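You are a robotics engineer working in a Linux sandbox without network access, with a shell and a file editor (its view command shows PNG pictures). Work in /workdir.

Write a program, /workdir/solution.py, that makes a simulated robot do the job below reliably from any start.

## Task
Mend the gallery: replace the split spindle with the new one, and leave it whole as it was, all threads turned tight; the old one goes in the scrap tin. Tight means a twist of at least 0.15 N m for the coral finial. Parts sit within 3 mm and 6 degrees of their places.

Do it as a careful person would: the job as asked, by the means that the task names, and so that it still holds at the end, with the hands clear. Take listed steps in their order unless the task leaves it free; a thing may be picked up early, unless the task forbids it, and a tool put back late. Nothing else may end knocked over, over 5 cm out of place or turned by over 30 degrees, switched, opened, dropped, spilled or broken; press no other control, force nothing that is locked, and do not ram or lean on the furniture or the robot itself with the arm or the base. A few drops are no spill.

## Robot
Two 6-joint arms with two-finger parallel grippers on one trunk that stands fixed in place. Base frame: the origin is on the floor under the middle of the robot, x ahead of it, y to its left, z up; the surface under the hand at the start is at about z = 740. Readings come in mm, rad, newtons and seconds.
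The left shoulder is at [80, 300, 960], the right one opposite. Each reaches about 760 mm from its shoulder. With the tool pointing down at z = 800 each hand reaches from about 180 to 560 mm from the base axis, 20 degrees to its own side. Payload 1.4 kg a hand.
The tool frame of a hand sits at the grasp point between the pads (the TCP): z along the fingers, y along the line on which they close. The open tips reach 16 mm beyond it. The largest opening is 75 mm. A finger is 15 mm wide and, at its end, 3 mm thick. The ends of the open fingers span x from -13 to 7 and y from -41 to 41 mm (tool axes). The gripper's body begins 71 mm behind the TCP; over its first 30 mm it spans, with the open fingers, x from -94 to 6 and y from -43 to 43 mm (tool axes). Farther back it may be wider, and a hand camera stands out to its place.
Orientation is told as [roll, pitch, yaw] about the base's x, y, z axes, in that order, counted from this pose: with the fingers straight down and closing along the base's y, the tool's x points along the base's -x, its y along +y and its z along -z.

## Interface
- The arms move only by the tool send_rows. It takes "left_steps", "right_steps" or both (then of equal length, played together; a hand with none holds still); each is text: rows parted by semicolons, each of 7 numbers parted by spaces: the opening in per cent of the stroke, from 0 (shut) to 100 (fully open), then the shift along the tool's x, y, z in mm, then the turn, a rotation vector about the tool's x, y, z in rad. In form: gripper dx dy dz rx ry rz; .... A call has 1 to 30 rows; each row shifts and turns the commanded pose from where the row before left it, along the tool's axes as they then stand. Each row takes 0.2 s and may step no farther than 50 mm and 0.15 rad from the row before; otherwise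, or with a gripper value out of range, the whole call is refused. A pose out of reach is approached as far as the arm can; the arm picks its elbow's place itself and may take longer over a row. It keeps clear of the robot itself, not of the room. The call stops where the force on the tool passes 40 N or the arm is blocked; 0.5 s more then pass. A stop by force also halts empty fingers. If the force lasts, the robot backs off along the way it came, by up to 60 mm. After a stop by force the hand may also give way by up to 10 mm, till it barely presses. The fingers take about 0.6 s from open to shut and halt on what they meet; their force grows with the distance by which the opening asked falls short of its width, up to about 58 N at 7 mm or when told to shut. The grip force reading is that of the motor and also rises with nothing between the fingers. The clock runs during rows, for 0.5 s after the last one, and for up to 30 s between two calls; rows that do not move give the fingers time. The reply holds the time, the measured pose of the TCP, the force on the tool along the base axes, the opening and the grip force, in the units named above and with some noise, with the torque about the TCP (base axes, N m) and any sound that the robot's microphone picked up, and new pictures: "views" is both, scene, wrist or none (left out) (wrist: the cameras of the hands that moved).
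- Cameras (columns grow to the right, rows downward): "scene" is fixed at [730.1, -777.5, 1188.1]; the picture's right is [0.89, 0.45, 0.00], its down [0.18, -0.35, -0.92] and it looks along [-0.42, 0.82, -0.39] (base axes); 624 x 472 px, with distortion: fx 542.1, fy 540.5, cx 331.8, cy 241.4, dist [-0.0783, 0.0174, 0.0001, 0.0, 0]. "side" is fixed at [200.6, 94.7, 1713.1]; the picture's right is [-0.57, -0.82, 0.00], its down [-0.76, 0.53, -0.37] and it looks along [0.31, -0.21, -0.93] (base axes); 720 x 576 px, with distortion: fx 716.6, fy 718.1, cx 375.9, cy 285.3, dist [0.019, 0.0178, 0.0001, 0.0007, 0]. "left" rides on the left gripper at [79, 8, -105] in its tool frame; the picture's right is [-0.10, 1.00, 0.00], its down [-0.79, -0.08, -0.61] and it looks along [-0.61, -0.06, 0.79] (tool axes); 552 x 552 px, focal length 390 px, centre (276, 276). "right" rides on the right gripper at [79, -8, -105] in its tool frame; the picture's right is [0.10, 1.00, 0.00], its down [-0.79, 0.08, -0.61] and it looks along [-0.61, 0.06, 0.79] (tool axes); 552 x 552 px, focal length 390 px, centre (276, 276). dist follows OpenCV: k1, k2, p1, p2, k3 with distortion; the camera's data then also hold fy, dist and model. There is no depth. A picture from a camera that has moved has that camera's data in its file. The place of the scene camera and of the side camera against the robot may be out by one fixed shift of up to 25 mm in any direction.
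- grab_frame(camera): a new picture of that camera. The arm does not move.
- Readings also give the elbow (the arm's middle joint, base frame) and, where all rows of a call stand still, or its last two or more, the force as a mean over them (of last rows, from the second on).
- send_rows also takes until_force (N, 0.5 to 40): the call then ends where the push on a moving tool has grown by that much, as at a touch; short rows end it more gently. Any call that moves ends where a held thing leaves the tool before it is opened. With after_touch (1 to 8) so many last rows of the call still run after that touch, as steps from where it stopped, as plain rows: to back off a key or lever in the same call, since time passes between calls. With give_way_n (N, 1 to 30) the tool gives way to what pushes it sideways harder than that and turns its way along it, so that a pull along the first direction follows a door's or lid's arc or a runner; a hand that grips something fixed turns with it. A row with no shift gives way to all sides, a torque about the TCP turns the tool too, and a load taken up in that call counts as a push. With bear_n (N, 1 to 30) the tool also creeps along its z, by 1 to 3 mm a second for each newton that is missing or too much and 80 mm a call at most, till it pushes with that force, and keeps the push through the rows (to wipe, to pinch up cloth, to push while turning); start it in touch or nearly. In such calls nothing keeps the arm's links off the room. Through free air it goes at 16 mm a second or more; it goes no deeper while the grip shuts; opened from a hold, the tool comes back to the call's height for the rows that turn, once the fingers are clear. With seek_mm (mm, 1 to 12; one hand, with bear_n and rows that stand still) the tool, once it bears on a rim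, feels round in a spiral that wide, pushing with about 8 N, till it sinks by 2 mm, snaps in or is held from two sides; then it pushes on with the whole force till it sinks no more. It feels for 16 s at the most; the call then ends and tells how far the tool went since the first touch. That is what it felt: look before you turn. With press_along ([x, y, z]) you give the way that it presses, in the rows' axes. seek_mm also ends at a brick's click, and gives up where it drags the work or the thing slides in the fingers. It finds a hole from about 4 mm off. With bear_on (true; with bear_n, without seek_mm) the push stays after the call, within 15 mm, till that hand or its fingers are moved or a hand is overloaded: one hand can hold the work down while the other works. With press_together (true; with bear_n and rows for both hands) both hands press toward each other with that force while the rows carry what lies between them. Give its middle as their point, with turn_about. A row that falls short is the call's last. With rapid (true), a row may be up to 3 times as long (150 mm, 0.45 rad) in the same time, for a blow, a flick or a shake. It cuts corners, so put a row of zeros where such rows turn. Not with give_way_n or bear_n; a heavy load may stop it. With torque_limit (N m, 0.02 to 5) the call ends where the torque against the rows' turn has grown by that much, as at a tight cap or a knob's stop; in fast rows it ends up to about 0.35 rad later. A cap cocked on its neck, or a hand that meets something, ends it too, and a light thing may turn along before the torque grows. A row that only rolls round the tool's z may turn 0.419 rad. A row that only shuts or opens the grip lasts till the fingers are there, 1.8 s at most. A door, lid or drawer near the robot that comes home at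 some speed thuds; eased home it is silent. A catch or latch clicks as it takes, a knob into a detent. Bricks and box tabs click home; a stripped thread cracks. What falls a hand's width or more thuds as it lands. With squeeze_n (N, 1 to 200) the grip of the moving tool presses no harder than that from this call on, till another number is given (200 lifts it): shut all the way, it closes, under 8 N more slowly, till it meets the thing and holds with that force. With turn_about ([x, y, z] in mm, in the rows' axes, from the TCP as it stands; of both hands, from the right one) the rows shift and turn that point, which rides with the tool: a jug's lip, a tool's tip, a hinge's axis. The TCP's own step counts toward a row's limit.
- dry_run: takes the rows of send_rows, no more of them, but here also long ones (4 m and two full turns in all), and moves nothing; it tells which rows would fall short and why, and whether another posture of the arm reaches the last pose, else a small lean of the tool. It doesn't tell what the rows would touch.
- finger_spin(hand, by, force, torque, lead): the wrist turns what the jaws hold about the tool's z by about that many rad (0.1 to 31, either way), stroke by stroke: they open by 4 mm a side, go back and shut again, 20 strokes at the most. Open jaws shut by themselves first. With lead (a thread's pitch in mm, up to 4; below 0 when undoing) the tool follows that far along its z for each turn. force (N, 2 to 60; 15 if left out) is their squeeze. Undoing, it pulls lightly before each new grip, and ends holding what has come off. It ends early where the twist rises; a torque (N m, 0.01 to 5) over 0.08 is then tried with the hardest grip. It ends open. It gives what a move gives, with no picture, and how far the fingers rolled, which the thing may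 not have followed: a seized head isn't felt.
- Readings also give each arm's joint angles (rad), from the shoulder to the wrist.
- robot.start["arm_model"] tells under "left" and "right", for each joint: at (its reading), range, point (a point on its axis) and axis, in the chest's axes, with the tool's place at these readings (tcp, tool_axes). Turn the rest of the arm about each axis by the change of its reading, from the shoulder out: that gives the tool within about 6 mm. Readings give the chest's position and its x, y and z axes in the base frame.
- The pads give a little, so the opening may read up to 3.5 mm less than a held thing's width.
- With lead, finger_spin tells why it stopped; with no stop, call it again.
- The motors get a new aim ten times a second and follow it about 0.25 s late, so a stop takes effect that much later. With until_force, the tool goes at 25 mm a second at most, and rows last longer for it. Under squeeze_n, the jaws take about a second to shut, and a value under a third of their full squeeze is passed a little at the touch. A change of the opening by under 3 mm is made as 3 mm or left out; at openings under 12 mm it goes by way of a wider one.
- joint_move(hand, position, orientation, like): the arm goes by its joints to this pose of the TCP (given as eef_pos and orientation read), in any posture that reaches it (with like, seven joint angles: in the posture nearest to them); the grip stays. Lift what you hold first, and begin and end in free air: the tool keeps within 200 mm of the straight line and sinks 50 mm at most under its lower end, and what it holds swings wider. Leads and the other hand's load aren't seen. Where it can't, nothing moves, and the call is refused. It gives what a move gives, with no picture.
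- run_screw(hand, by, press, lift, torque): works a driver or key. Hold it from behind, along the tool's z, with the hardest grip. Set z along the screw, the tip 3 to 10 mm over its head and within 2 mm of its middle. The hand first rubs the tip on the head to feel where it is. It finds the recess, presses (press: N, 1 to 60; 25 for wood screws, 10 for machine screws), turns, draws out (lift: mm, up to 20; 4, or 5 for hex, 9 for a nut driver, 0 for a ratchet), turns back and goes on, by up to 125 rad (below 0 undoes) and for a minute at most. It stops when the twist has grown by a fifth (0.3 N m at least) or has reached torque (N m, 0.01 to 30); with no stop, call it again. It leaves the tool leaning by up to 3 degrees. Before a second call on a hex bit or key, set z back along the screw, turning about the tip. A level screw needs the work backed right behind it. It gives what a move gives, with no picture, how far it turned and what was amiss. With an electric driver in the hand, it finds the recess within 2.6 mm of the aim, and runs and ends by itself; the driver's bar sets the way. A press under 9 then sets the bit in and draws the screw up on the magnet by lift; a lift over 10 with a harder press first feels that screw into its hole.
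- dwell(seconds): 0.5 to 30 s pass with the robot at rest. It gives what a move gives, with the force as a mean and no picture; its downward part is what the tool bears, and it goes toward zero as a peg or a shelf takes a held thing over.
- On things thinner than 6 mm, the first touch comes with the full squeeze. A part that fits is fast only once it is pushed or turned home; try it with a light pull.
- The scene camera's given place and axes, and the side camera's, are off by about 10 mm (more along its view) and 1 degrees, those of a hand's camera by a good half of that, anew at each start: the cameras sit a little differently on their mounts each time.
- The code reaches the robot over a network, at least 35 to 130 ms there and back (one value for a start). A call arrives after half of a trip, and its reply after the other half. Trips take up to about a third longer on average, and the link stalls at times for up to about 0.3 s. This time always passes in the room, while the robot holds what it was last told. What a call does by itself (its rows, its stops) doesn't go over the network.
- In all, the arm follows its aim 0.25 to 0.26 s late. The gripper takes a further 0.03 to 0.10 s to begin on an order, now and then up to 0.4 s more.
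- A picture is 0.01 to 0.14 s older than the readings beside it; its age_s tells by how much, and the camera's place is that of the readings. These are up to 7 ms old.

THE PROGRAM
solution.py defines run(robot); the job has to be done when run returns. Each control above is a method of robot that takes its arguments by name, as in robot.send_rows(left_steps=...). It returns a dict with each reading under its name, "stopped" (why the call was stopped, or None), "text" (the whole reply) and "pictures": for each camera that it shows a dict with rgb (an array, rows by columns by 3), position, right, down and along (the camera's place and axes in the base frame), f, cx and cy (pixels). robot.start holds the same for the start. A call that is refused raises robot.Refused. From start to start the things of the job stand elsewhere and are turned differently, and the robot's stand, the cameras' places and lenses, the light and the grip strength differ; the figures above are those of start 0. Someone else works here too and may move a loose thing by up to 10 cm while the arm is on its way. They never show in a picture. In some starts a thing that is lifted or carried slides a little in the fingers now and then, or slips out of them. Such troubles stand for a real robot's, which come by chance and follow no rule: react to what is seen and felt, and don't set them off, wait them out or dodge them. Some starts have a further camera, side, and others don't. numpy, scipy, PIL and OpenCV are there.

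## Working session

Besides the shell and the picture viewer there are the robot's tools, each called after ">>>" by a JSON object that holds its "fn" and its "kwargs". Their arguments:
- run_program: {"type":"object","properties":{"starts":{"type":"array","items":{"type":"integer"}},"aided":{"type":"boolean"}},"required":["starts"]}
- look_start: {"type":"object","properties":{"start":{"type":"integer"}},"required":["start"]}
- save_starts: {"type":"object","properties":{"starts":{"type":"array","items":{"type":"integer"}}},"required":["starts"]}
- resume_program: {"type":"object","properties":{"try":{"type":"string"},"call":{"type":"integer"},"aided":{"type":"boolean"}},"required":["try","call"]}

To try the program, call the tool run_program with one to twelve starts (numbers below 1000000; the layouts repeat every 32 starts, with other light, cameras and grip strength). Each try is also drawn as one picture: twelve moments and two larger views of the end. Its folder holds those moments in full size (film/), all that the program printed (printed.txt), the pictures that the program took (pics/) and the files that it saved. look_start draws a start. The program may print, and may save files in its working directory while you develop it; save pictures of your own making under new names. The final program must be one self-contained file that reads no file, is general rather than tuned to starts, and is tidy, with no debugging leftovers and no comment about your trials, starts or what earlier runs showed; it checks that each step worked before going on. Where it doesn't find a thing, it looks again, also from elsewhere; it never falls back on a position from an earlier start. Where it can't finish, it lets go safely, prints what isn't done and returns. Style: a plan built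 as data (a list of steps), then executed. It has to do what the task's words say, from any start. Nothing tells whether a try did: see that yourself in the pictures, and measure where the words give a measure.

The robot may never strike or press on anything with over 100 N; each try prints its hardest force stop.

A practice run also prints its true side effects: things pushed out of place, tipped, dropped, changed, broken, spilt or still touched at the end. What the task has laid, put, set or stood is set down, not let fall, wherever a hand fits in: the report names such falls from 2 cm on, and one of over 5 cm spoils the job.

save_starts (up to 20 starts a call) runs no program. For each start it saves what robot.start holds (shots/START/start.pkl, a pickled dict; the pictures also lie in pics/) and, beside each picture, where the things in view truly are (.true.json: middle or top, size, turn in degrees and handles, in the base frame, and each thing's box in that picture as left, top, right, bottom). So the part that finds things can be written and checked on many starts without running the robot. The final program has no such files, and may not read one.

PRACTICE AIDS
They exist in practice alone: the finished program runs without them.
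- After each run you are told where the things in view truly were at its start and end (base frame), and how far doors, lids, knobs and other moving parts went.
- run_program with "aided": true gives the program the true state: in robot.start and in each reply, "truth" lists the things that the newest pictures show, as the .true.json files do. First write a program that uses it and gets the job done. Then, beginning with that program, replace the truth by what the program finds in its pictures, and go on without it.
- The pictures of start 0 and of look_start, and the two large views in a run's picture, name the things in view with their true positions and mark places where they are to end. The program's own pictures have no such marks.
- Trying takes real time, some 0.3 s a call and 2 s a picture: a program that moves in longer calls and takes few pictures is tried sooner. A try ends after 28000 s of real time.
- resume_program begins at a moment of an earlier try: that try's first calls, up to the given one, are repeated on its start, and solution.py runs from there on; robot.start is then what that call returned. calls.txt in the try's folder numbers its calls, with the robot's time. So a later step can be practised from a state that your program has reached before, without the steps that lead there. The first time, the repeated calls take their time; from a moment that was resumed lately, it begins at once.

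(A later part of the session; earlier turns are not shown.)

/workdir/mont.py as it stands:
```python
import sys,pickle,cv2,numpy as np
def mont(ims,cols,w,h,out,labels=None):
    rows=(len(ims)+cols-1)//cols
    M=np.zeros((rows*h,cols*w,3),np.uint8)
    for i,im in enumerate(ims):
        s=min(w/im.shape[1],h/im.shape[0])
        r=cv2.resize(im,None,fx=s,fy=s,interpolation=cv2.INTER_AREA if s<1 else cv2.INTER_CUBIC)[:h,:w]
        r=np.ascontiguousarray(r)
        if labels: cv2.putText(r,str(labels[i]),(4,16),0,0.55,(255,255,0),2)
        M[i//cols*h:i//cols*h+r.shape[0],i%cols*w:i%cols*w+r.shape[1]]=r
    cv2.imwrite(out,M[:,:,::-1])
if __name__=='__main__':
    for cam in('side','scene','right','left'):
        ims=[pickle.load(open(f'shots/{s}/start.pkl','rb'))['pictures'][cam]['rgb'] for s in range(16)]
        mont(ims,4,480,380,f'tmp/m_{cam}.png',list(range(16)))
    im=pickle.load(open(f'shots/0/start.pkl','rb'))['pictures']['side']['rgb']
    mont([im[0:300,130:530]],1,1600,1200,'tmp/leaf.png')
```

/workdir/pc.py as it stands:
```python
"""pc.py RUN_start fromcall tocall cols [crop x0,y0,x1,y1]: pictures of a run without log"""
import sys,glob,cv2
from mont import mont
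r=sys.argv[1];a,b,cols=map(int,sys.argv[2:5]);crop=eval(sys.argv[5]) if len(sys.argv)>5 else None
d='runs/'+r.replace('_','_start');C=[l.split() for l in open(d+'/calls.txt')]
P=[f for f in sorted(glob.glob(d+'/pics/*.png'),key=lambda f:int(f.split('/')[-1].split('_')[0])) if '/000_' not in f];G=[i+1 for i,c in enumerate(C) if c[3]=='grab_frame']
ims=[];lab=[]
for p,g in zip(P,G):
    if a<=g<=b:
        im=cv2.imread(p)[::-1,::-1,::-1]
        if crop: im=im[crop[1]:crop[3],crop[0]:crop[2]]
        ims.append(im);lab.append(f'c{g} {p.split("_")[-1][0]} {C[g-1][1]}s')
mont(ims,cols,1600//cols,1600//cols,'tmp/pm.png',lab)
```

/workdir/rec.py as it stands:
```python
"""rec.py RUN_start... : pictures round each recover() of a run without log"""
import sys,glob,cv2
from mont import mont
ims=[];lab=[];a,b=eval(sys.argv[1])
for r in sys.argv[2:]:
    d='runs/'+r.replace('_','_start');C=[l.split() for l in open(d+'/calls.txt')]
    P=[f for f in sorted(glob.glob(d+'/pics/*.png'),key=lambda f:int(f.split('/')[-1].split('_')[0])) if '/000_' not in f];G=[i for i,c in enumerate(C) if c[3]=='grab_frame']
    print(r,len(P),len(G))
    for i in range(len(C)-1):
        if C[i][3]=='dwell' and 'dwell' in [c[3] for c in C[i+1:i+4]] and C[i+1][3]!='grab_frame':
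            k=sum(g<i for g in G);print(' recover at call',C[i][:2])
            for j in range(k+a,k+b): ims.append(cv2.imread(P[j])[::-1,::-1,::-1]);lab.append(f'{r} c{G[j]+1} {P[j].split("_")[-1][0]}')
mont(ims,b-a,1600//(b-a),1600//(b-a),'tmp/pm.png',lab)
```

>>> {"fn": "run_program", "kwargs": {"starts": [472,473,474,475,476,477,478,479,481,482,496,503]}}

```text
start 472: the program ran to its end; ended at 1195 s after 549 calls; force stops 0; side effects: none; picture: runs/040_start472/film.png
truly, at the start (base frame, mm): spindle middle [508.0, -70.0, 822.0], turned -90.0 degrees; spindle middle [488.0, -425.0, 796.0], turned -90.0 degrees; spindle middle [508.0, -160.0, 822.0], turned -90.0 degrees; spindle middle [508.0, -205.0, 822.0], turned -90.0 degrees; spindle middle [508.0, -250.0, 822.0], turned -90.0 degrees; gallery rail middle [508.0, -160.0, 859.0], turned -90.0 degrees; oak capping strip middle [508.0, -160.0, 870.0], turned -90.0 degrees; brass collar middle [508.0, -20.0, 878.0], turned -90.0 degrees; brass collar middle [508.0, -300.0, 878.0], turned -90.0 degrees; coral finial middle [508.0, -20.0, 899.0], turned -90.0 degrees; coral finial middle [508.0, -300.0, 899.0], turned -90.0 degrees; split spindle middle [508.0, -115.0, 822.0], turned -90.0 degrees; scrap tray top [528.0, 140.0, 756.0], turned -90.0 degrees; repair work board middle [443.0, -160.0, 753.0], turned -90.0 degrees; dresser gallery middle [473.0, -160.0, 822.0], turned -90.0 degrees; scrap tin middle [528.0, 140.0, 764.0], turned -90.0 degrees
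truly, at the end (base frame, mm): spindle middle [508.0, -70.0, 822.0], turned -90.0 degrees; spindle middle [507.0, -115.0, 822.0], turned -44.0 degrees; spindle middle [507.0, -160.0, 822.0], turned -90.0 degrees; spindle middle [507.0, -205.0, 822.0], turned -90.0 degrees; spindle middle [507.0, -250.0, 822.0], turned -90.0 degrees; gallery rail middle [507.0, -161.0, 859.0], turned -90.0 degrees; oak capping strip middle [507.0, -160.0, 870.0], turned -90.0 degrees; brass collar middle [507.0, -20.0, 878.0], turned -89.0 degrees; brass collar middle [507.0, -300.0, 878.0], turned -90.0 degrees; coral finial middle [508.0, -20.0, 899.0], turned -88.0 degrees; coral finial middle [507.0, -300.0, 899.0], turned -73.0 degrees; split spindle middle [527.0, 137.0, 764.0], turned 0.0 degrees; scrap tray top [528.0, 140.0, 756.0], turned -90.0 degrees; repair work board middle [443.0, -160.0, 753.0], turned -90.0 degrees; dresser gallery middle [473.0, -160.0, 822.0], turned -90.0 degrees
The gallery is mended.

start 473: the program ran to its end; ended at 1080 s after 488 calls; force stops 0; side effects: none; picture: runs/040_start473/film.png
truly, at the start (base frame, mm): spindle middle [458.0, -70.0, 822.0], turned -90.0 degrees; spindle middle [438.0, -425.0, 796.0], turned -90.0 degrees; spindle middle [458.0, -160.0, 822.0], turned -90.0 degrees; spindle middle [458.0, -205.0, 822.0], turned -90.0 degrees; spindle middle [458.0, -250.0, 822.0], turned -90.0 degrees; gallery rail middle [458.0, -160.0, 859.0], turned -90.0 degrees; oak capping strip middle [458.0, -160.0, 870.0], turned -90.0 degrees; brass collar middle [458.0, -20.0, 878.0], turned -90.0 degrees; brass collar middle [458.0, -300.0, 878.0], turned -90.0 degrees; coral finial middle [458.0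, -20.0, 899.0], turned -90.0 degrees; coral finial middle [458.0, -300.0, 899.0], turned -90.0 degrees; split spindle middle [458.0, -115.0, 822.0], turned -90.0 degrees; scrap tray top [478.0, 140.0, 756.0], turned -90.0 degrees; dresser gallery middle [423.0, -160.0, 822.0], turned -90.0 degrees; repair work board middle [393.0, -160.0, 753.0], turned -90.0 degrees; scrap tin middle [478.0, 140.0, 764.0], turned -90.0 degrees
truly, at the end (base frame, mm): spindle middle [459.0, -70.0, 822.0], turned -90.0 degrees; spindle middle [459.0, -115.0, 822.0], turned -45.0 degrees; spindle middle [459.0, -160.0, 822.0], turned -90.0 degrees; spindle middle [459.0, -205.0, 822.0], turned -90.0 degrees; spindle middle [459.0, -250.0, 822.0], turned -90.0 degrees; gallery rail middle [458.0, -160.0, 859.0], turned -90.0 degrees; oak capping strip middle [458.0, -161.0, 870.0], turned -90.0 degrees; brass collar middle [458.0, -20.0, 878.0], turned -89.0 degrees; brass collar middle [458.0, -301.0, 878.0], turned -89.0 degrees; coral finial middle [458.0, -20.0, 899.0], turned -140.0 degrees; coral finial middle [459.0, -300.0, 899.0], turned -111.0 degrees; split spindle middle [489.0, 151.0, 764.0], turned -45.0 degrees; scrap tray top [478.0, 140.0, 756.0], turned -90.0 degrees; repair work board middle [393.0, -160.0, 753.0], turned -90.0 degrees; dresser gallery middle [424.0, -160.0, 822.0], turned -90.0 degrees; scrap tin middle [478.0, 140.0, 764.0], turned -90.0 degrees
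The gallery is mended.

start 474: the program ran to its end; ended at 1118 s after 499 calls; force stops 0; side effects: none; picture: runs/040_start474/film.png
truly, at the start (base frame, mm): spindle middle [458.0, -20.0, 822.0], turned -90.0 degrees; spindle middle [438.0, -375.0, 796.0], turned -90.0 degrees; spindle middle [458.0, -110.0, 822.0], turned -90.0 degrees; spindle middle [458.0, -155.0, 822.0], turned -90.0 degrees; spindle middle [458.0, -200.0, 822.0], turned -90.0 degrees; gallery rail middle [458.0, -110.0, 859.0], turned -90.0 degrees; oak capping strip middle [458.0, -110.0, 870.0], turned -90.0 degrees; brass collar middle [458.0, 30.0, 878.0], turned -90.0 degrees; brass collar middle [458.0, -250.0, 878.0], turned -90.0 degrees; coral finial middle [458.0, 30.0, 899.0], turned -90.0 degrees; coral finial middle [458.0, -250.0, 899.0], turned -90.0 degrees; split spindle middle [458.0, -65.0, 822.0], turned -90.0 degrees; scrap tray top [478.0, 190.0, 756.0], turned -90.0 degrees; scrap tin middle [478.0, 190.0, 764.0], turned -90.0 degrees; repair work board middle [393.0, -110.0, 753.0], turned -90.0 degrees; dresser gallery middle [423.0, -110.0, 822.0], turned -90.0 degrees
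truly, at the end (base frame, mm): spindle middle [459.0, -21.0, 822.0], turned -105.0 degrees; spindle middle [458.0, -66.0, 822.0], turned -44.0 degrees; spindle middle [459.0, -110.0, 822.0], turned -90.0 degrees; spindle middle [459.0, -155.0, 822.0], turned -90.0 degrees; spindle middle [459.0, -200.0, 822.0], turned -90.0 degrees; gallery rail middle [458.0, -111.0, 859.0], turned -90.0 degrees; oak capping strip middle [458.0, -111.0, 870.0], turned -90.0 degrees; brass collar middle [459.0, 29.0, 878.0], turned -75.0 degrees; brass collar middle [458.0, -251.0, 878.0], turned -89.0 degrees; coral finial middle [458.0, 30.0, 899.0], turned -131.0 degrees; coral finial middle [459.0, -250.0, 899.0], turned -106.0 degrees; split spindle middle [480.0, 183.0, 764.0], turned -15.0 degrees; scrap tray top [478.0, 190.0, 756.0], turned -90.0 degrees; scrap tin middle [478.0, 190.0, 764.0], turned -90.0 degrees; repair work board middle [393.0, -110.0, 753.0], turned -90.0 degrees; dresser gallery middle [424.0, -110.0, 822.0], turned -90.0 degrees
The gallery is mended.

start 475: the program ran to its end; ended at 1133 s after 510 calls; force stops 0; side effects: none; picture: runs/040_start475/film.png
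truly, at the start (base frame, mm): spindle middle [458.0, -120.0, 822.0], turned -90.0 degrees; spindle middle [438.0, -475.0, 796.0], turned -90.0 degrees; spindle middle [458.0, -210.0, 822.0], turned -90.0 degrees; spindle middle [458.0, -255.0, 822.0], turned -90.0 degrees; spindle middle [458.0, -300.0, 822.0], turned -90.0 degrees; gallery rail middle [458.0, -210.0, 859.0], turned -90.0 degrees; oak capping strip middle [458.0, -210.0, 870.0], turned -90.0 degrees; brass collar middle [458.0, -70.0, 878.0], turned -90.0 degrees; brass collar middle [458.0, -350.0, 878.0], turned -90.0 degrees; coral finial middle [458.0, -70.0, 899.0], turned -90.0 degrees; coral finial middle [458.0, -350.0, 899.0], turned -90.0 degrees; split spindle middle [458.0, -165.0, 822.0], turned -90.0 degrees; scrap tray top [478.0, 90.0, 756.0], turned -90.0 degrees; dresser gallery middle [423.0, -210.0, 822.0], turned -90.0 degrees; repair work board middle [393.0, -210.0, 753.0], turned -90.0 degrees; scrap tin middle [478.0, 90.0, 764.0], turned -90.0 degrees
truly, at the end (base frame, mm): spindle middle [458.0, -120.0, 822.0], turned -90.0 degrees; spindle middle [458.0, -165.0, 822.0], turned -45.0 degrees; spindle middle [457.0, -210.0, 822.0], turned -90.0 degrees; spindle middle [457.0, -255.0, 822.0], turned -90.0 degrees; spindle middle [457.0, -300.0, 822.0], turned -90.0 degrees; gallery rail middle [457.0, -211.0, 859.0], turned -90.0 degrees; oak capping strip middle [457.0, -211.0, 870.0], turned -90.0 degrees; brass collar middle [458.0, -70.0, 878.0], turned -90.0 degrees; brass collar middle [457.0, -350.0, 878.0], turned -89.0 degrees; coral finial middle [458.0, -70.0, 899.0], turned -171.0 degrees; coral finial middle [458.0, -350.0, 899.0], turned 144.0 degrees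; split spindle middle [489.0, 88.0, 764.0], turned -77.0 degrees; scrap tray top [478.0, 90.0, 756.0], turned -90.0 degrees; dresser gallery middle [423.0, -210.0, 822.0], turned -90.0 degrees; repair work board middle [393.0, -210.0, 753.0], turned -90.0 degrees
The gallery is mended.

start 476: the program ran to its end; ended at 1067 s after 487 calls; force stops 0; side effects: none; picture: runs/040_start476/film.png
truly, at the start (base frame, mm): spindle middle [458.0, -20.0, 822.0], turned -90.0 degrees; spindle middle [438.0, -375.0, 796.0], turned -90.0 degrees; spindle middle [458.0, -110.0, 822.0], turned -90.0 degrees; spindle middle [458.0, -155.0, 822.0], turned -90.0 degrees; spindle middle [458.0, -200.0, 822.0], turned -90.0 degrees; gallery rail middle [458.0, -110.0, 859.0], turned -90.0 degrees; oak capping strip middle [458.0, -110.0, 870.0], turned -90.0 degrees; brass collar middle [458.0, 30.0, 878.0], turned -90.0 degrees; brass collar middle [458.0, -250.0, 878.0], turned -90.0 degrees; coral finial middle [458.0, 30.0, 899.0], turned -90.0 degrees; coral finial middle [458.0, -250.0, 899.0], turned -90.0 degrees; split spindle middle [458.0, -65.0, 822.0], turned -90.0 degrees; scrap tray top [478.0, 190.0, 756.0], turned -90.0 degrees; scrap tin middle [478.0, 190.0, 764.0], turned -90.0 degrees; repair work board middle [393.0, -110.0, 753.0], turned -90.0 degrees; dresser gallery middle [423.0, -110.0, 822.0], turned -90.0 degrees
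truly, at the end (base frame, mm): spindle middle [460.0, -21.0, 822.0], turned -90.0 degrees; spindle middle [460.0, -66.0, 822.0], turned -45.0 degrees; spindle middle [460.0, -111.0, 822.0], turned -90.0 degrees; spindle middle [460.0, -156.0, 822.0], turned -90.0 degrees; spindle middle [459.0, -201.0, 822.0], turned -90.0 degrees; gallery rail middle [460.0, -111.0, 859.0], turned -90.0 degrees; oak capping strip middle [460.0, -111.0, 870.0], turned -90.0 degrees; brass collar middle [461.0, 29.0, 878.0], turned -90.0 degrees; brass collar middle [459.0, -251.0, 878.0], turned -89.0 degrees; coral finial middle [461.0, 30.0, 899.0], turned -134.0 degrees; coral finial middle [460.0, -250.0, 899.0], turned -138.0 degrees; split spindle middle [477.0, 181.0, 764.0], turned 0.0 degrees; scrap tray top [478.0, 190.0, 756.0], turned -90.0 degrees; scrap tin middle [478.0, 190.0, 764.0], turned -90.0 degrees; repair work board middle [393.0, -110.0, 753.0], turned -90.0 degrees; dresser gallery middle [425.0, -110.0, 822.0], turned -90.0 degrees
The gallery is mended.

start 477: the program ran to its end; ended at 1554 s after 640 calls; force stops 0; side effects: none; picture: runs/040_start477/film.png
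truly, at the start (base frame, mm): spindle middle [408.0, -20.0, 822.0], turned -90.0 degrees; spindle middle [388.0, -375.0, 796.0], turned -90.0 degrees; spindle middle [408.0, -110.0, 822.0], turned -90.0 degrees; spindle middle [408.0, -155.0, 822.0], turned -90.0 degrees; spindle middle [408.0, -200.0, 822.0], turned -90.0 degrees; gallery rail middle [408.0, -110.0, 859.0], turned -90.0 degrees; oak capping strip middle [408.0, -110.0, 870.0], turned -90.0 degrees; brass collar middle [408.0, 30.0, 878.0], turned -90.0 degrees; brass collar middle [408.0, -250.0, 878.0], turned -90.0 degrees; coral finial middle [408.0, 30.0, 899.0], turned -90.0 degrees; coral finial middle [408.0, -250.0, 899.0], turned -90.0 degrees; split spindle middle [408.0, -65.0, 822.0], turned -90.0 degrees; scrap tray top [428.0, 190.0, 756.0], turned -90.0 degrees; scrap tin middle [428.0, 190.0, 764.0], turned -90.0 degrees; repair work board middle [343.0, -110.0, 753.0], turned -90.0 degrees; dresser gallery middle [373.0, -110.0, 822.0], turned -90.0 degrees
truly, at the end (base frame, mm): spindle middle [409.0, -20.0, 822.0], turned -90.0 degrees; spindle middle [409.0, -65.0, 822.0], turned -45.0 degrees; spindle middle [409.0, -110.0, 822.0], turned -90.0 degrees; spindle middle [409.0, -155.0, 822.0], turned -90.0 degrees; spindle middle [410.0, -200.0, 822.0], turned -90.0 degrees; gallery rail middle [409.0, -111.0, 859.0], turned -90.0 degrees; oak capping strip middle [409.0, -111.0, 870.0], turned -90.0 degrees; brass collar middle [410.0, 29.0, 878.0], turned -99.0 degrees; brass collar middle [409.0, -250.0, 878.0], turned -92.0 degrees; coral finial middle [409.0, 30.0, 899.0], turned -61.0 degrees; coral finial middle [410.0, -250.0, 899.0], turned -124.0 degrees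; split spindle middle [428.0, 181.0, 764.0], turned -15.0 degrees; scrap tray top [428.0, 190.0, 756.0], turned -90.0 degrees; scrap tin middle [428.0, 190.0, 764.0], turned -90.0 degrees; dresser gallery middle [375.0, -110.0, 822.0], turned -90.0 degrees; repair work board middle [343.0, -110.0, 753.0], turned -90.0 degrees
put on cap: stopped in row 11 (right hand): the held thing left the tool; the commanded pose is now the measured one
The gallery is mended.

start 478: the program ran to its end; ended at 1170 s after 518 calls; force stops 0; side effects: none; picture: runs/040_start478/film.png
truly, at the start (base frame, mm): spindle middle [408.0, -20.0, 822.0], turned -90.0 degrees; spindle middle [388.0, -375.0, 796.0], turned -90.0 degrees; spindle middle [408.0, -110.0, 822.0], turned -90.0 degrees; spindle middle [408.0, -155.0, 822.0], turned -90.0 degrees; spindle middle [408.0, -200.0, 822.0], turned -90.0 degrees; gallery rail middle [408.0, -110.0, 859.0], turned -90.0 degrees; oak capping strip middle [408.0, -110.0, 870.0], turned -90.0 degrees; brass collar middle [408.0, 30.0, 878.0], turned -90.0 degrees; brass collar middle [408.0, -250.0, 878.0], turned -90.0 degrees; coral finial middle [408.0, 30.0, 899.0], turned -90.0 degrees; coral finial middle [408.0, -250.0, 899.0], turned -90.0 degrees; split spindle middle [408.0, -65.0, 822.0], turned -90.0 degrees; scrap tray top [428.0, 190.0, 756.0], turned -90.0 degrees; scrap tin middle [428.0, 190.0, 764.0], turned -90.0 degrees; repair work board middle [343.0, -110.0, 753.0], turned -90.0 degrees; dresser gallery middle [373.0, -110.0, 822.0], turned -90.0 degrees
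truly, at the end (base frame, mm): spindle middle [409.0, -20.0, 822.0], turned -90.0 degrees; spindle middle [409.0, -65.0, 822.0], turned -45.0 degrees; spindle middle [409.0, -110.0, 822.0], turned -90.0 degrees; spindle middle [409.0, -155.0, 822.0], turned -90.0 degrees; spindle middle [410.0, -200.0, 822.0], turned -90.0 degrees; gallery rail middle [409.0, -110.0, 859.0], turned -90.0 degrees; oak capping strip middle [409.0, -111.0, 870.0], turned -90.0 degrees; brass collar middle [409.0, 30.0, 878.0], turned -168.0 degrees; brass collar middle [410.0, -251.0, 878.0], turned -138.0 degrees; coral finial middle [409.0, 30.0, 899.0], turned -73.0 degrees; coral finial middle [410.0, -250.0, 899.0], turned -145.0 degrees; split spindle middle [429.0, 184.0, 764.0], turned -15.0 degrees; scrap tray top [428.0, 190.0, 756.0], turned -90.0 degrees; scrap tin middle [428.0, 190.0, 764.0], turned -90.0 degrees; dresser gallery middle [375.0, -110.0, 822.0], turned -90.0 degrees; repair work board middle [343.0, -110.0, 753.0], turned -90.0 degrees
put on right collar: the right collar is not where it should be
The gallery is mended.

start 479: the program ran to its end; ended at 1024 s after 468 calls; force stops 0; side effects: none; picture: runs/040_start479/film.png
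truly, at the start (base frame, mm): spindle middle [458.0, 30.0, 822.0], turned -90.0 degrees; spindle middle [438.0, -325.0, 796.0], turned -90.0 degrees; spindle middle [458.0, -60.0, 822.0], turned -90.0 degrees; spindle middle [458.0, -105.0, 822.0], turned -90.0 degrees; spindle middle [458.0, -150.0, 822.0], turned -90.0 degrees; gallery rail middle [458.0, -60.0, 859.0], turned -90.0 degrees; oak capping strip middle [458.0, -60.0, 870.0], turned -90.0 degrees; brass collar middle [458.0, 80.0, 878.0], turned -90.0 degrees; brass collar middle [458.0, -200.0, 878.0], turned -90.0 degrees; coral finial middle [458.0, 80.0, 899.0], turned -90.0 degrees; coral finial middle [458.0, -200.0, 899.0], turned -90.0 degrees; split spindle middle [458.0, -15.0, 822.0], turned -90.0 degrees; scrap tray top [478.0, 240.0, 756.0], turned -90.0 degrees; scrap tin middle [478.0, 240.0, 764.0], turned -90.0 degrees; repair work board middle [393.0, -60.0, 753.0], turned -90.0 degrees; dresser gallery middle [423.0, -60.0, 822.0], turned -90.0 degrees
truly, at the end (base frame, mm): spindle middle [459.0, 30.0, 822.0], turned -90.0 degrees; spindle middle [459.0, -15.0, 822.0], turned -60.0 degrees; spindle middle [459.0, -60.0, 822.0], turned -90.0 degrees; spindle middle [459.0, -105.0, 822.0], turned -90.0 degrees; spindle middle [459.0, -150.0, 822.0], turned -90.0 degrees; gallery rail middle [459.0, -61.0, 859.0], turned -90.0 degrees; oak capping strip middle [459.0, -61.0, 870.0], turned -90.0 degrees; brass collar middle [459.0, 80.0, 878.0], turned -74.0 degrees; brass collar middle [459.0, -200.0, 878.0], turned -89.0 degrees; coral finial middle [460.0, 80.0, 899.0], turned 137.0 degrees; coral finial middle [460.0, -200.0, 899.0], turned -118.0 degrees; split spindle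 middle [478.0, 227.0, 764.0], turned -15.0 degrees; scrap tray top [478.0, 240.0, 756.0], turned -90.0 degrees; scrap tin middle [478.0, 240.0, 764.0], turned -90.0 degrees; repair work board middle [393.0, -60.0, 753.0], turned -90.0 degrees
The gallery is mended.

start 481: the program ran to its end; ended at 1056 s after 501 calls; force stops 0; side effects: none; picture: runs/040_start481/film.png
truly, at the start (base frame, mm): spindle middle [338.0, 239.0, 822.0], turned -45.0 degrees; spindle middle [575.0, -26.0, 796.0], turned -45.0 degrees; spindle middle [402.0, 175.0, 822.0], turned -45.0 degrees; spindle middle [433.0, 144.0, 822.0], turned -45.0 degrees; spindle middle [465.0, 112.0, 822.0], turned -45.0 degrees; gallery rail middle [402.0, 175.0, 859.0], turned -45.0 degrees; oak capping strip middle [402.0, 175.0, 870.0], turned -45.0 degrees; brass collar middle [303.0, 274.0, 878.0], turned -45.0 degrees; brass collar middle [501.0, 76.0, 878.0], turned -45.0 degrees; coral finial middle [303.0, 274.0, 899.0], turned -45.0 degrees; coral finial middle [501.0, 76.0, 899.0], turned -45.0 degrees; split spindle middle [370.0, 207.0, 822.0], turned -45.0 degrees; scrap tray top [204.0, 402.0, 756.0], turned -45.0 degrees; gallery leaflet middle [545.0, 358.0, 873.0], turned -47.0 degrees; dresser gallery middle [377.0, 151.0, 822.0], turned -45.0 degrees; repair work board middle [356.0, 129.0, 753.0], turned -45.0 degrees
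truly, at the end (base frame, mm): spindle middle [339.0, 239.0, 822.0], turned -45.0 degrees; spindle middle [371.0, 208.0, 822.0], turned -31.0 degrees; spindle middle [402.0, 175.0, 822.0], turned -45.0 degrees; spindle middle [434.0, 144.0, 822.0], turned -45.0 degrees; spindle middle [466.0, 112.0, 822.0], turned -45.0 degrees; gallery rail middle [401.0, 175.0, 859.0], turned -45.0 degrees; oak capping strip middle [403.0, 176.0, 870.0], turned -45.0 degrees; brass collar middle [302.0, 274.0, 878.0], turned -60.0 degrees; brass collar middle [502.0, 77.0, 878.0], turned -45.0 degrees; coral finial middle [303.0, 275.0, 899.0], turned -91.0 degrees; coral finial middle [501.0, 76.0, 899.0], turned -151.0 degrees; split spindle middle [196.0, 402.0, 764.0], turned -105.0 degrees; scrap tray top [204.0, 402.0, 756.0], turned -45.0 degrees; scrap tin middle [204.0, 402.0, 764.0], turned -45.0 degrees; gallery leaflet middle [545.0, 358.0, 873.0], turned -47.0 degrees; dresser gallery middle [377.0, 151.0, 822.0], turned -45.0 degrees
The gallery is mended.

start 482: the program ran to its end; ended at 1052 s after 487 calls; force stops 0; side effects: none; picture: runs/040_start482/film.png
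truly, at the start (base frame, mm): spindle middle [458.0, -70.0, 822.0], turned -90.0 degrees; spindle middle [438.0, -425.0, 796.0], turned -90.0 degrees; spindle middle [458.0, -160.0, 822.0], turned -90.0 degrees; spindle middle [458.0, -205.0, 822.0], turned -90.0 degrees; spindle middle [458.0, -250.0, 822.0], turned -90.0 degrees; gallery rail middle [458.0, -160.0, 859.0], turned -90.0 degrees; oak capping strip middle [458.0, -160.0, 870.0], turned -90.0 degrees; brass collar middle [458.0, -20.0, 878.0], turned -90.0 degrees; brass collar middle [458.0, -300.0, 878.0], turned -90.0 degrees; coral finial middle [458.0, -20.0, 899.0], turned -90.0 degrees; coral finial middle [458.0, -300.0, 899.0], turned -90.0 degrees; split spindle middle [458.0, -115.0, 822.0], turned -90.0 degrees; scrap tray top [478.0, 140.0, 756.0], turned -90.0 degrees; dresser gallery middle [423.0, -160.0, 822.0], turned -90.0 degrees; repair work board middle [393.0, -160.0, 753.0], turned -90.0 degrees; scrap tin middle [478.0, 140.0, 764.0], turned -90.0 degrees
truly, at the end (base frame, mm): spindle middle [458.0, -70.0, 822.0], turned -90.0 degrees; spindle middle [458.0, -115.0, 822.0], turned -45.0 degrees; spindle middle [459.0, -160.0, 822.0], turned -90.0 degrees; spindle middle [459.0, -205.0, 822.0], turned -90.0 degrees; spindle middle [459.0, -250.0, 822.0], turned -90.0 degrees; gallery rail middle [458.0, -161.0, 859.0], turned -90.0 degrees; oak capping strip middle [458.0, -161.0, 870.0], turned -90.0 degrees; brass collar middle [458.0, -19.0, 878.0], turned -113.0 degrees; brass collar middle [459.0, -300.0, 878.0], turned -97.0 degrees; coral finial middle [458.0, -20.0, 899.0], turned -152.0 degrees; coral finial middle [460.0, -300.0, 899.0], turned -114.0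 degrees; split spindle middle [482.0, 146.0, 764.0], turned -44.0 degrees; scrap tray top [478.0, 140.0, 756.0], turned -90.0 degrees; repair work board middle [393.0, -160.0, 753.0], turned -90.0 degrees; dresser gallery middle [424.0, -160.0, 822.0], turned -90.0 degrees; scrap tin middle [478.0, 140.0, 764.0], turned -90.0 degrees
The gallery is mended.

start 496: the program ran to its end; ended at 1090 s after 471 calls; force stops 0; side effects: none; picture: runs/040_start496/film.png
truly, at the start (base frame, mm): spindle middle [408.0, 30.0, 822.0], turned -90.0 degrees; spindle middle [388.0, -325.0, 796.0], turned -90.0 degrees; spindle middle [408.0, -60.0, 822.0], turned -90.0 degrees; spindle middle [408.0, -105.0, 822.0], turned -90.0 degrees; spindle middle [408.0, -150.0, 822.0], turned -90.0 degrees; gallery rail middle [408.0, -60.0, 859.0], turned -90.0 degrees; oak capping strip middle [408.0, -60.0, 870.0], turned -90.0 degrees; brass collar middle [408.0, 80.0, 878.0], turned -90.0 degrees; brass collar middle [408.0, -200.0, 878.0], turned -90.0 degrees; coral finial middle [408.0, 80.0, 899.0], turned -90.0 degrees; coral finial middle [408.0, -200.0, 899.0], turned -90.0 degrees; split spindle middle [408.0, -15.0, 822.0], turned -90.0 degrees; scrap tray top [428.0, 240.0, 756.0], turned -90.0 degrees; scrap tin middle [428.0, 240.0, 764.0], turned -90.0 degrees; dresser gallery middle [373.0, -60.0, 822.0], turned -90.0 degrees; repair work board middle [343.0, -60.0, 753.0], turned -90.0 degrees
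truly, at the end (base frame, mm): spindle middle [409.0, 29.0, 822.0], turned -90.0 degrees; spindle middle [409.0, -16.0, 822.0], turned -60.0 degrees; spindle middle [409.0, -61.0, 822.0], turned -90.0 degrees; spindle middle [409.0, -105.0, 822.0], turned -90.0 degrees; spindle middle [408.0, -150.0, 822.0], turned -90.0 degrees; gallery rail middle [409.0, -61.0, 859.0], turned -90.0 degrees; oak capping strip middle [409.0, -60.0, 870.0], turned -90.0 degrees; brass collar middle [409.0, 80.0, 878.0], turned -90.0 degrees; brass collar middle [408.0, -201.0, 878.0], turned -77.0 degrees; coral finial middle [409.0, 80.0, 899.0], turned -150.0 degrees; coral finial middle [409.0, -200.0, 899.0], turned 79.0 degrees; split spindle middle [427.0, 234.0, 764.0], turned -16.0 degrees; scrap tray top [428.0, 240.0, 756.0], turned -90.0 degrees; scrap tin middle [428.0, 240.0, 764.0], turned -90.0 degrees; repair work board middle [343.0, -60.0, 753.0], turned -90.0 degrees; dresser gallery middle [374.0, -60.0, 822.0], turned -90.0 degrees
The gallery is mended.

start 503: the program ran to its end; ended at 1153 s after 520 calls; force stops 0; side effects: none; picture: runs/040_start503/film.png
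truly, at the start (base frame, mm): spindle middle [508.0, -120.0, 822.0], turned -90.0 degrees; spindle middle [488.0, -475.0, 796.0], turned -90.0 degrees; spindle middle [508.0, -210.0, 822.0], turned -90.0 degrees; spindle middle [508.0, -255.0, 822.0], turned -90.0 degrees; spindle middle [508.0, -300.0, 822.0], turned -90.0 degrees; gallery rail middle [508.0, -210.0, 859.0], turned -90.0 degrees; oak capping strip middle [508.0, -210.0, 870.0], turned -90.0 degrees; brass collar middle [508.0, -70.0, 878.0], turned -90.0 degrees; brass collar middle [508.0, -350.0, 878.0], turned -90.0 degrees; coral finial middle [508.0, -70.0, 899.0], turned -90.0 degrees; coral finial middle [508.0, -350.0, 899.0], turned -90.0 degrees; split spindle middle [508.0, -165.0, 822.0], turned -90.0 degrees; scrap tray top [528.0, 90.0, 756.0], turned -90.0 degrees; scrap tin middle [528.0, 90.0, 764.0], turned -90.0 degrees; paint-spattered t-shirt middle [775.0, 164.0, 780.0], its own corners (two of the hem, then the upper outer ends) [[657.0, 173.0, 742.0], [786.0, 183.0, 741.0], [673.0, 58.0, 741.0], [702.0, 233.0, 741.0]], the middle of its top edge [908.0, 138.0, 746.0], 13% lying open; corner block middle [545.0, -850.0, 747.0], turned -90.0 degrees
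truly, at the end (base frame, mm): spindle middle [508.0, -120.0, 822.0], turned -90.0 degrees; spindle middle [508.0, -166.0, 822.0], turned -45.0 degrees; spindle middle [508.0, -210.0, 822.0], turned -90.0 degrees; spindle middle [508.0, -255.0, 822.0], turned -90.0 degrees; spindle middle [507.0, -300.0, 822.0], turned -90.0 degrees; gallery rail middle [507.0, -211.0, 859.0], turned -90.0 degrees; oak capping strip middle [507.0, -211.0, 870.0], turned -90.0 degrees; brass collar middle [508.0, -70.0, 878.0], turned -68.0 degrees; brass collar middle [507.0, -351.0, 878.0], turned -87.0 degrees; coral finial middle [508.0, -70.0, 899.0], turned -147.0 degrees; coral finial middle [507.0, -350.0, 899.0], turned -116.0 degrees; split spindle middle [538.0, 101.0, 764.0], turned -44.0 degrees; scrap tray top [528.0, 90.0, 756.0], turned -90.0 degrees; repair work board middle [443.0, -210.0, 753.0], turned -90.0 degrees; dresser gallery middle [473.0, -210.0, 822.0], turned -90.0 degrees
put on left collar: stopped in row 8 (right hand): the held thing left the tool; the commanded pose is now the measured one
The gallery is mended.
```

```bash
cd /workdir; export OMP_NUM_THREADS=1; python3 rec.py "-2,3" 040_477 040_478 040_503; cp tmp/pm.png tmp/pm_a.png; python3 pc.py 040_474 150 250 8; cmp solution.py tmp/solution_v11.py && echo same; grep -n "open(\|log(\|truth\|pickle\|^import\|^from" solution.py
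```

```text
040_477 254 254
 recover at call ['298', '675.5']
040_478 198 198
 recover at call ['397', '912.2']
040_503 196 196
 recover at call ['302', '664.8']
same
8:from dataclasses import dataclass
9:from itertools import product
11:import cv2
12:import numpy as np
13:from numpy.linalg import inv, norm
14:from scipy.spatial import ConvexHull
15:from scipy.spatial.transform import Rotation
382:# For each paint, the middle and the width of log(red / green) and log(blue / green).
422:        logs = np.log(cv2.GaussianBlur(smooth, (0, 0), 0.8) + 6)
```

View /workdir/tmp/pm_a.png

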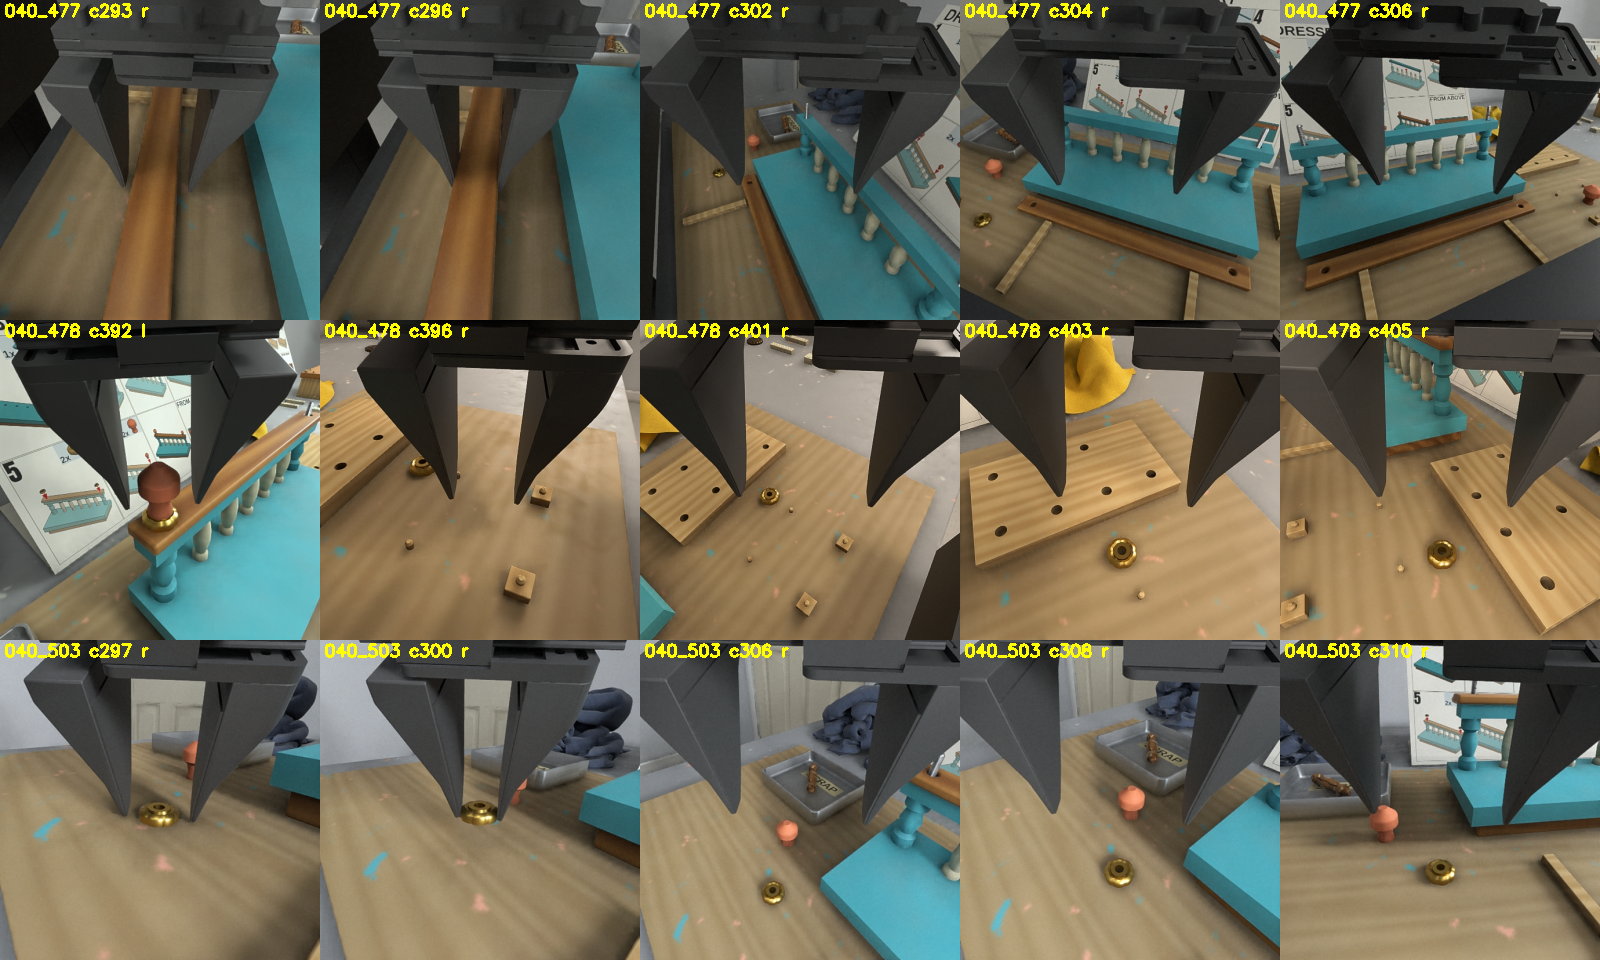

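View /workdir/tmp/pm.png

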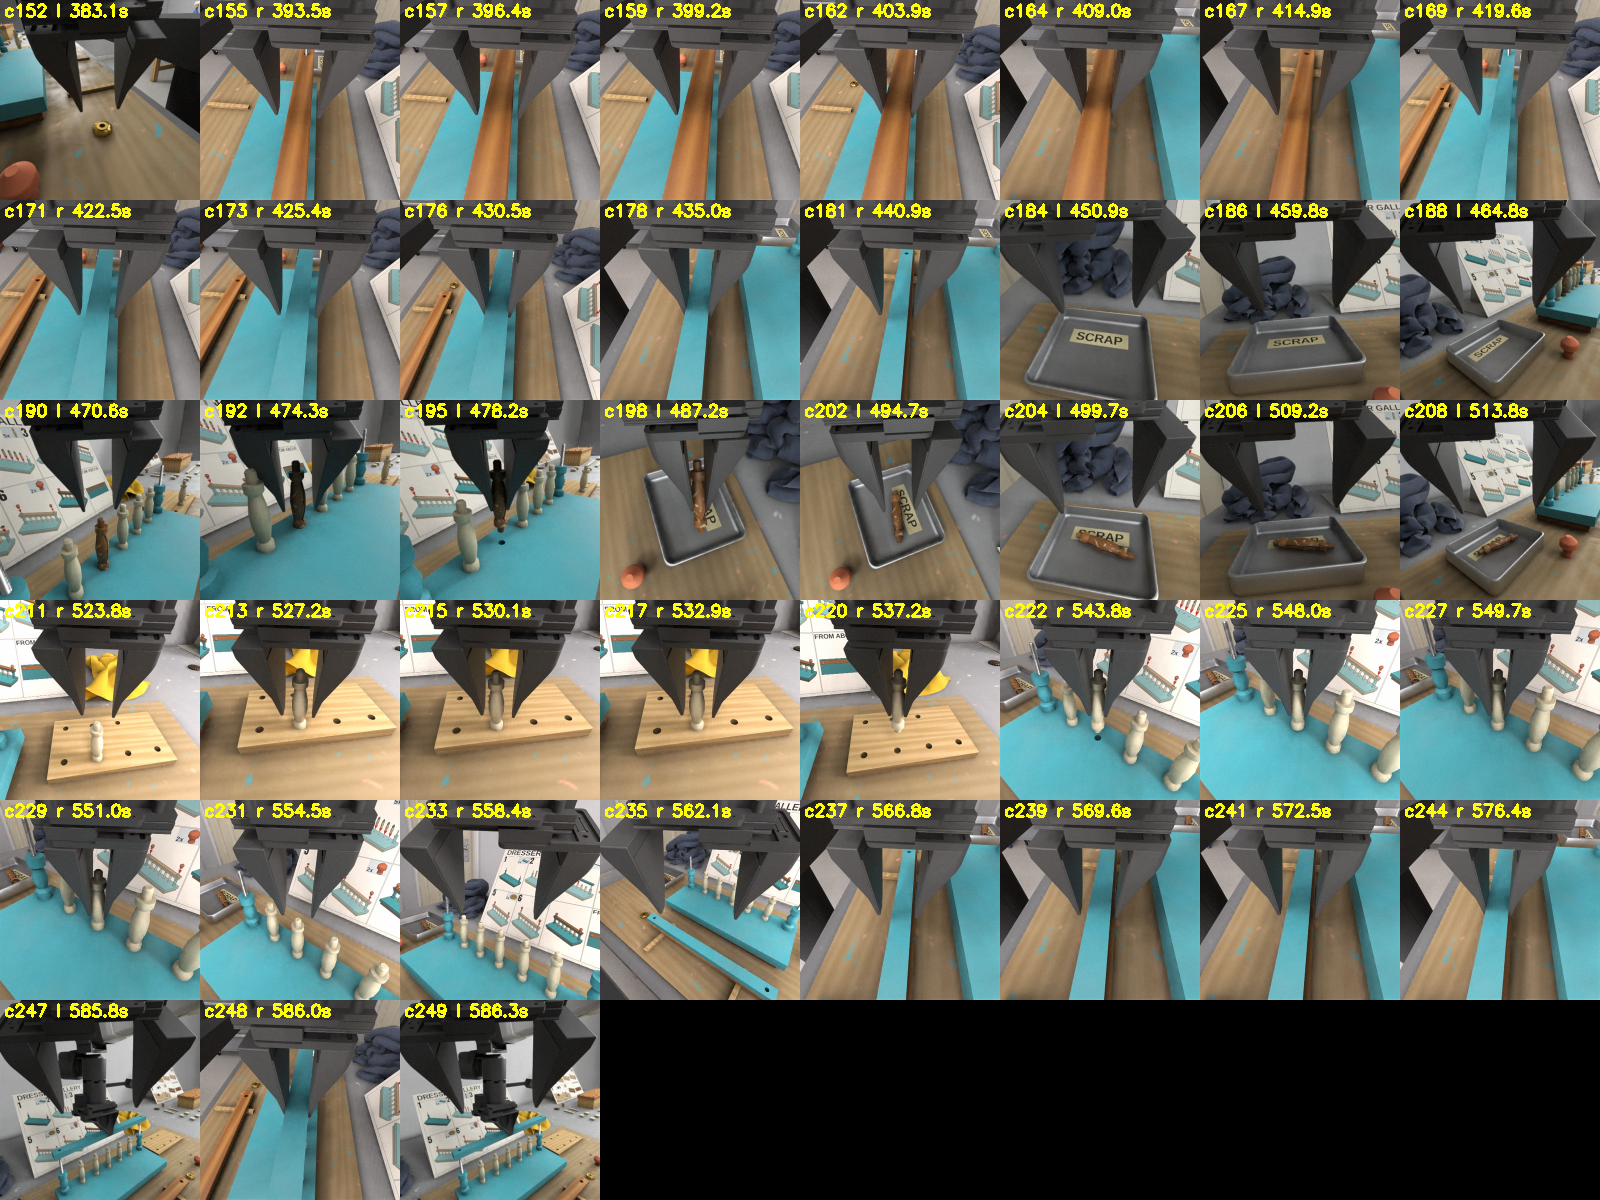

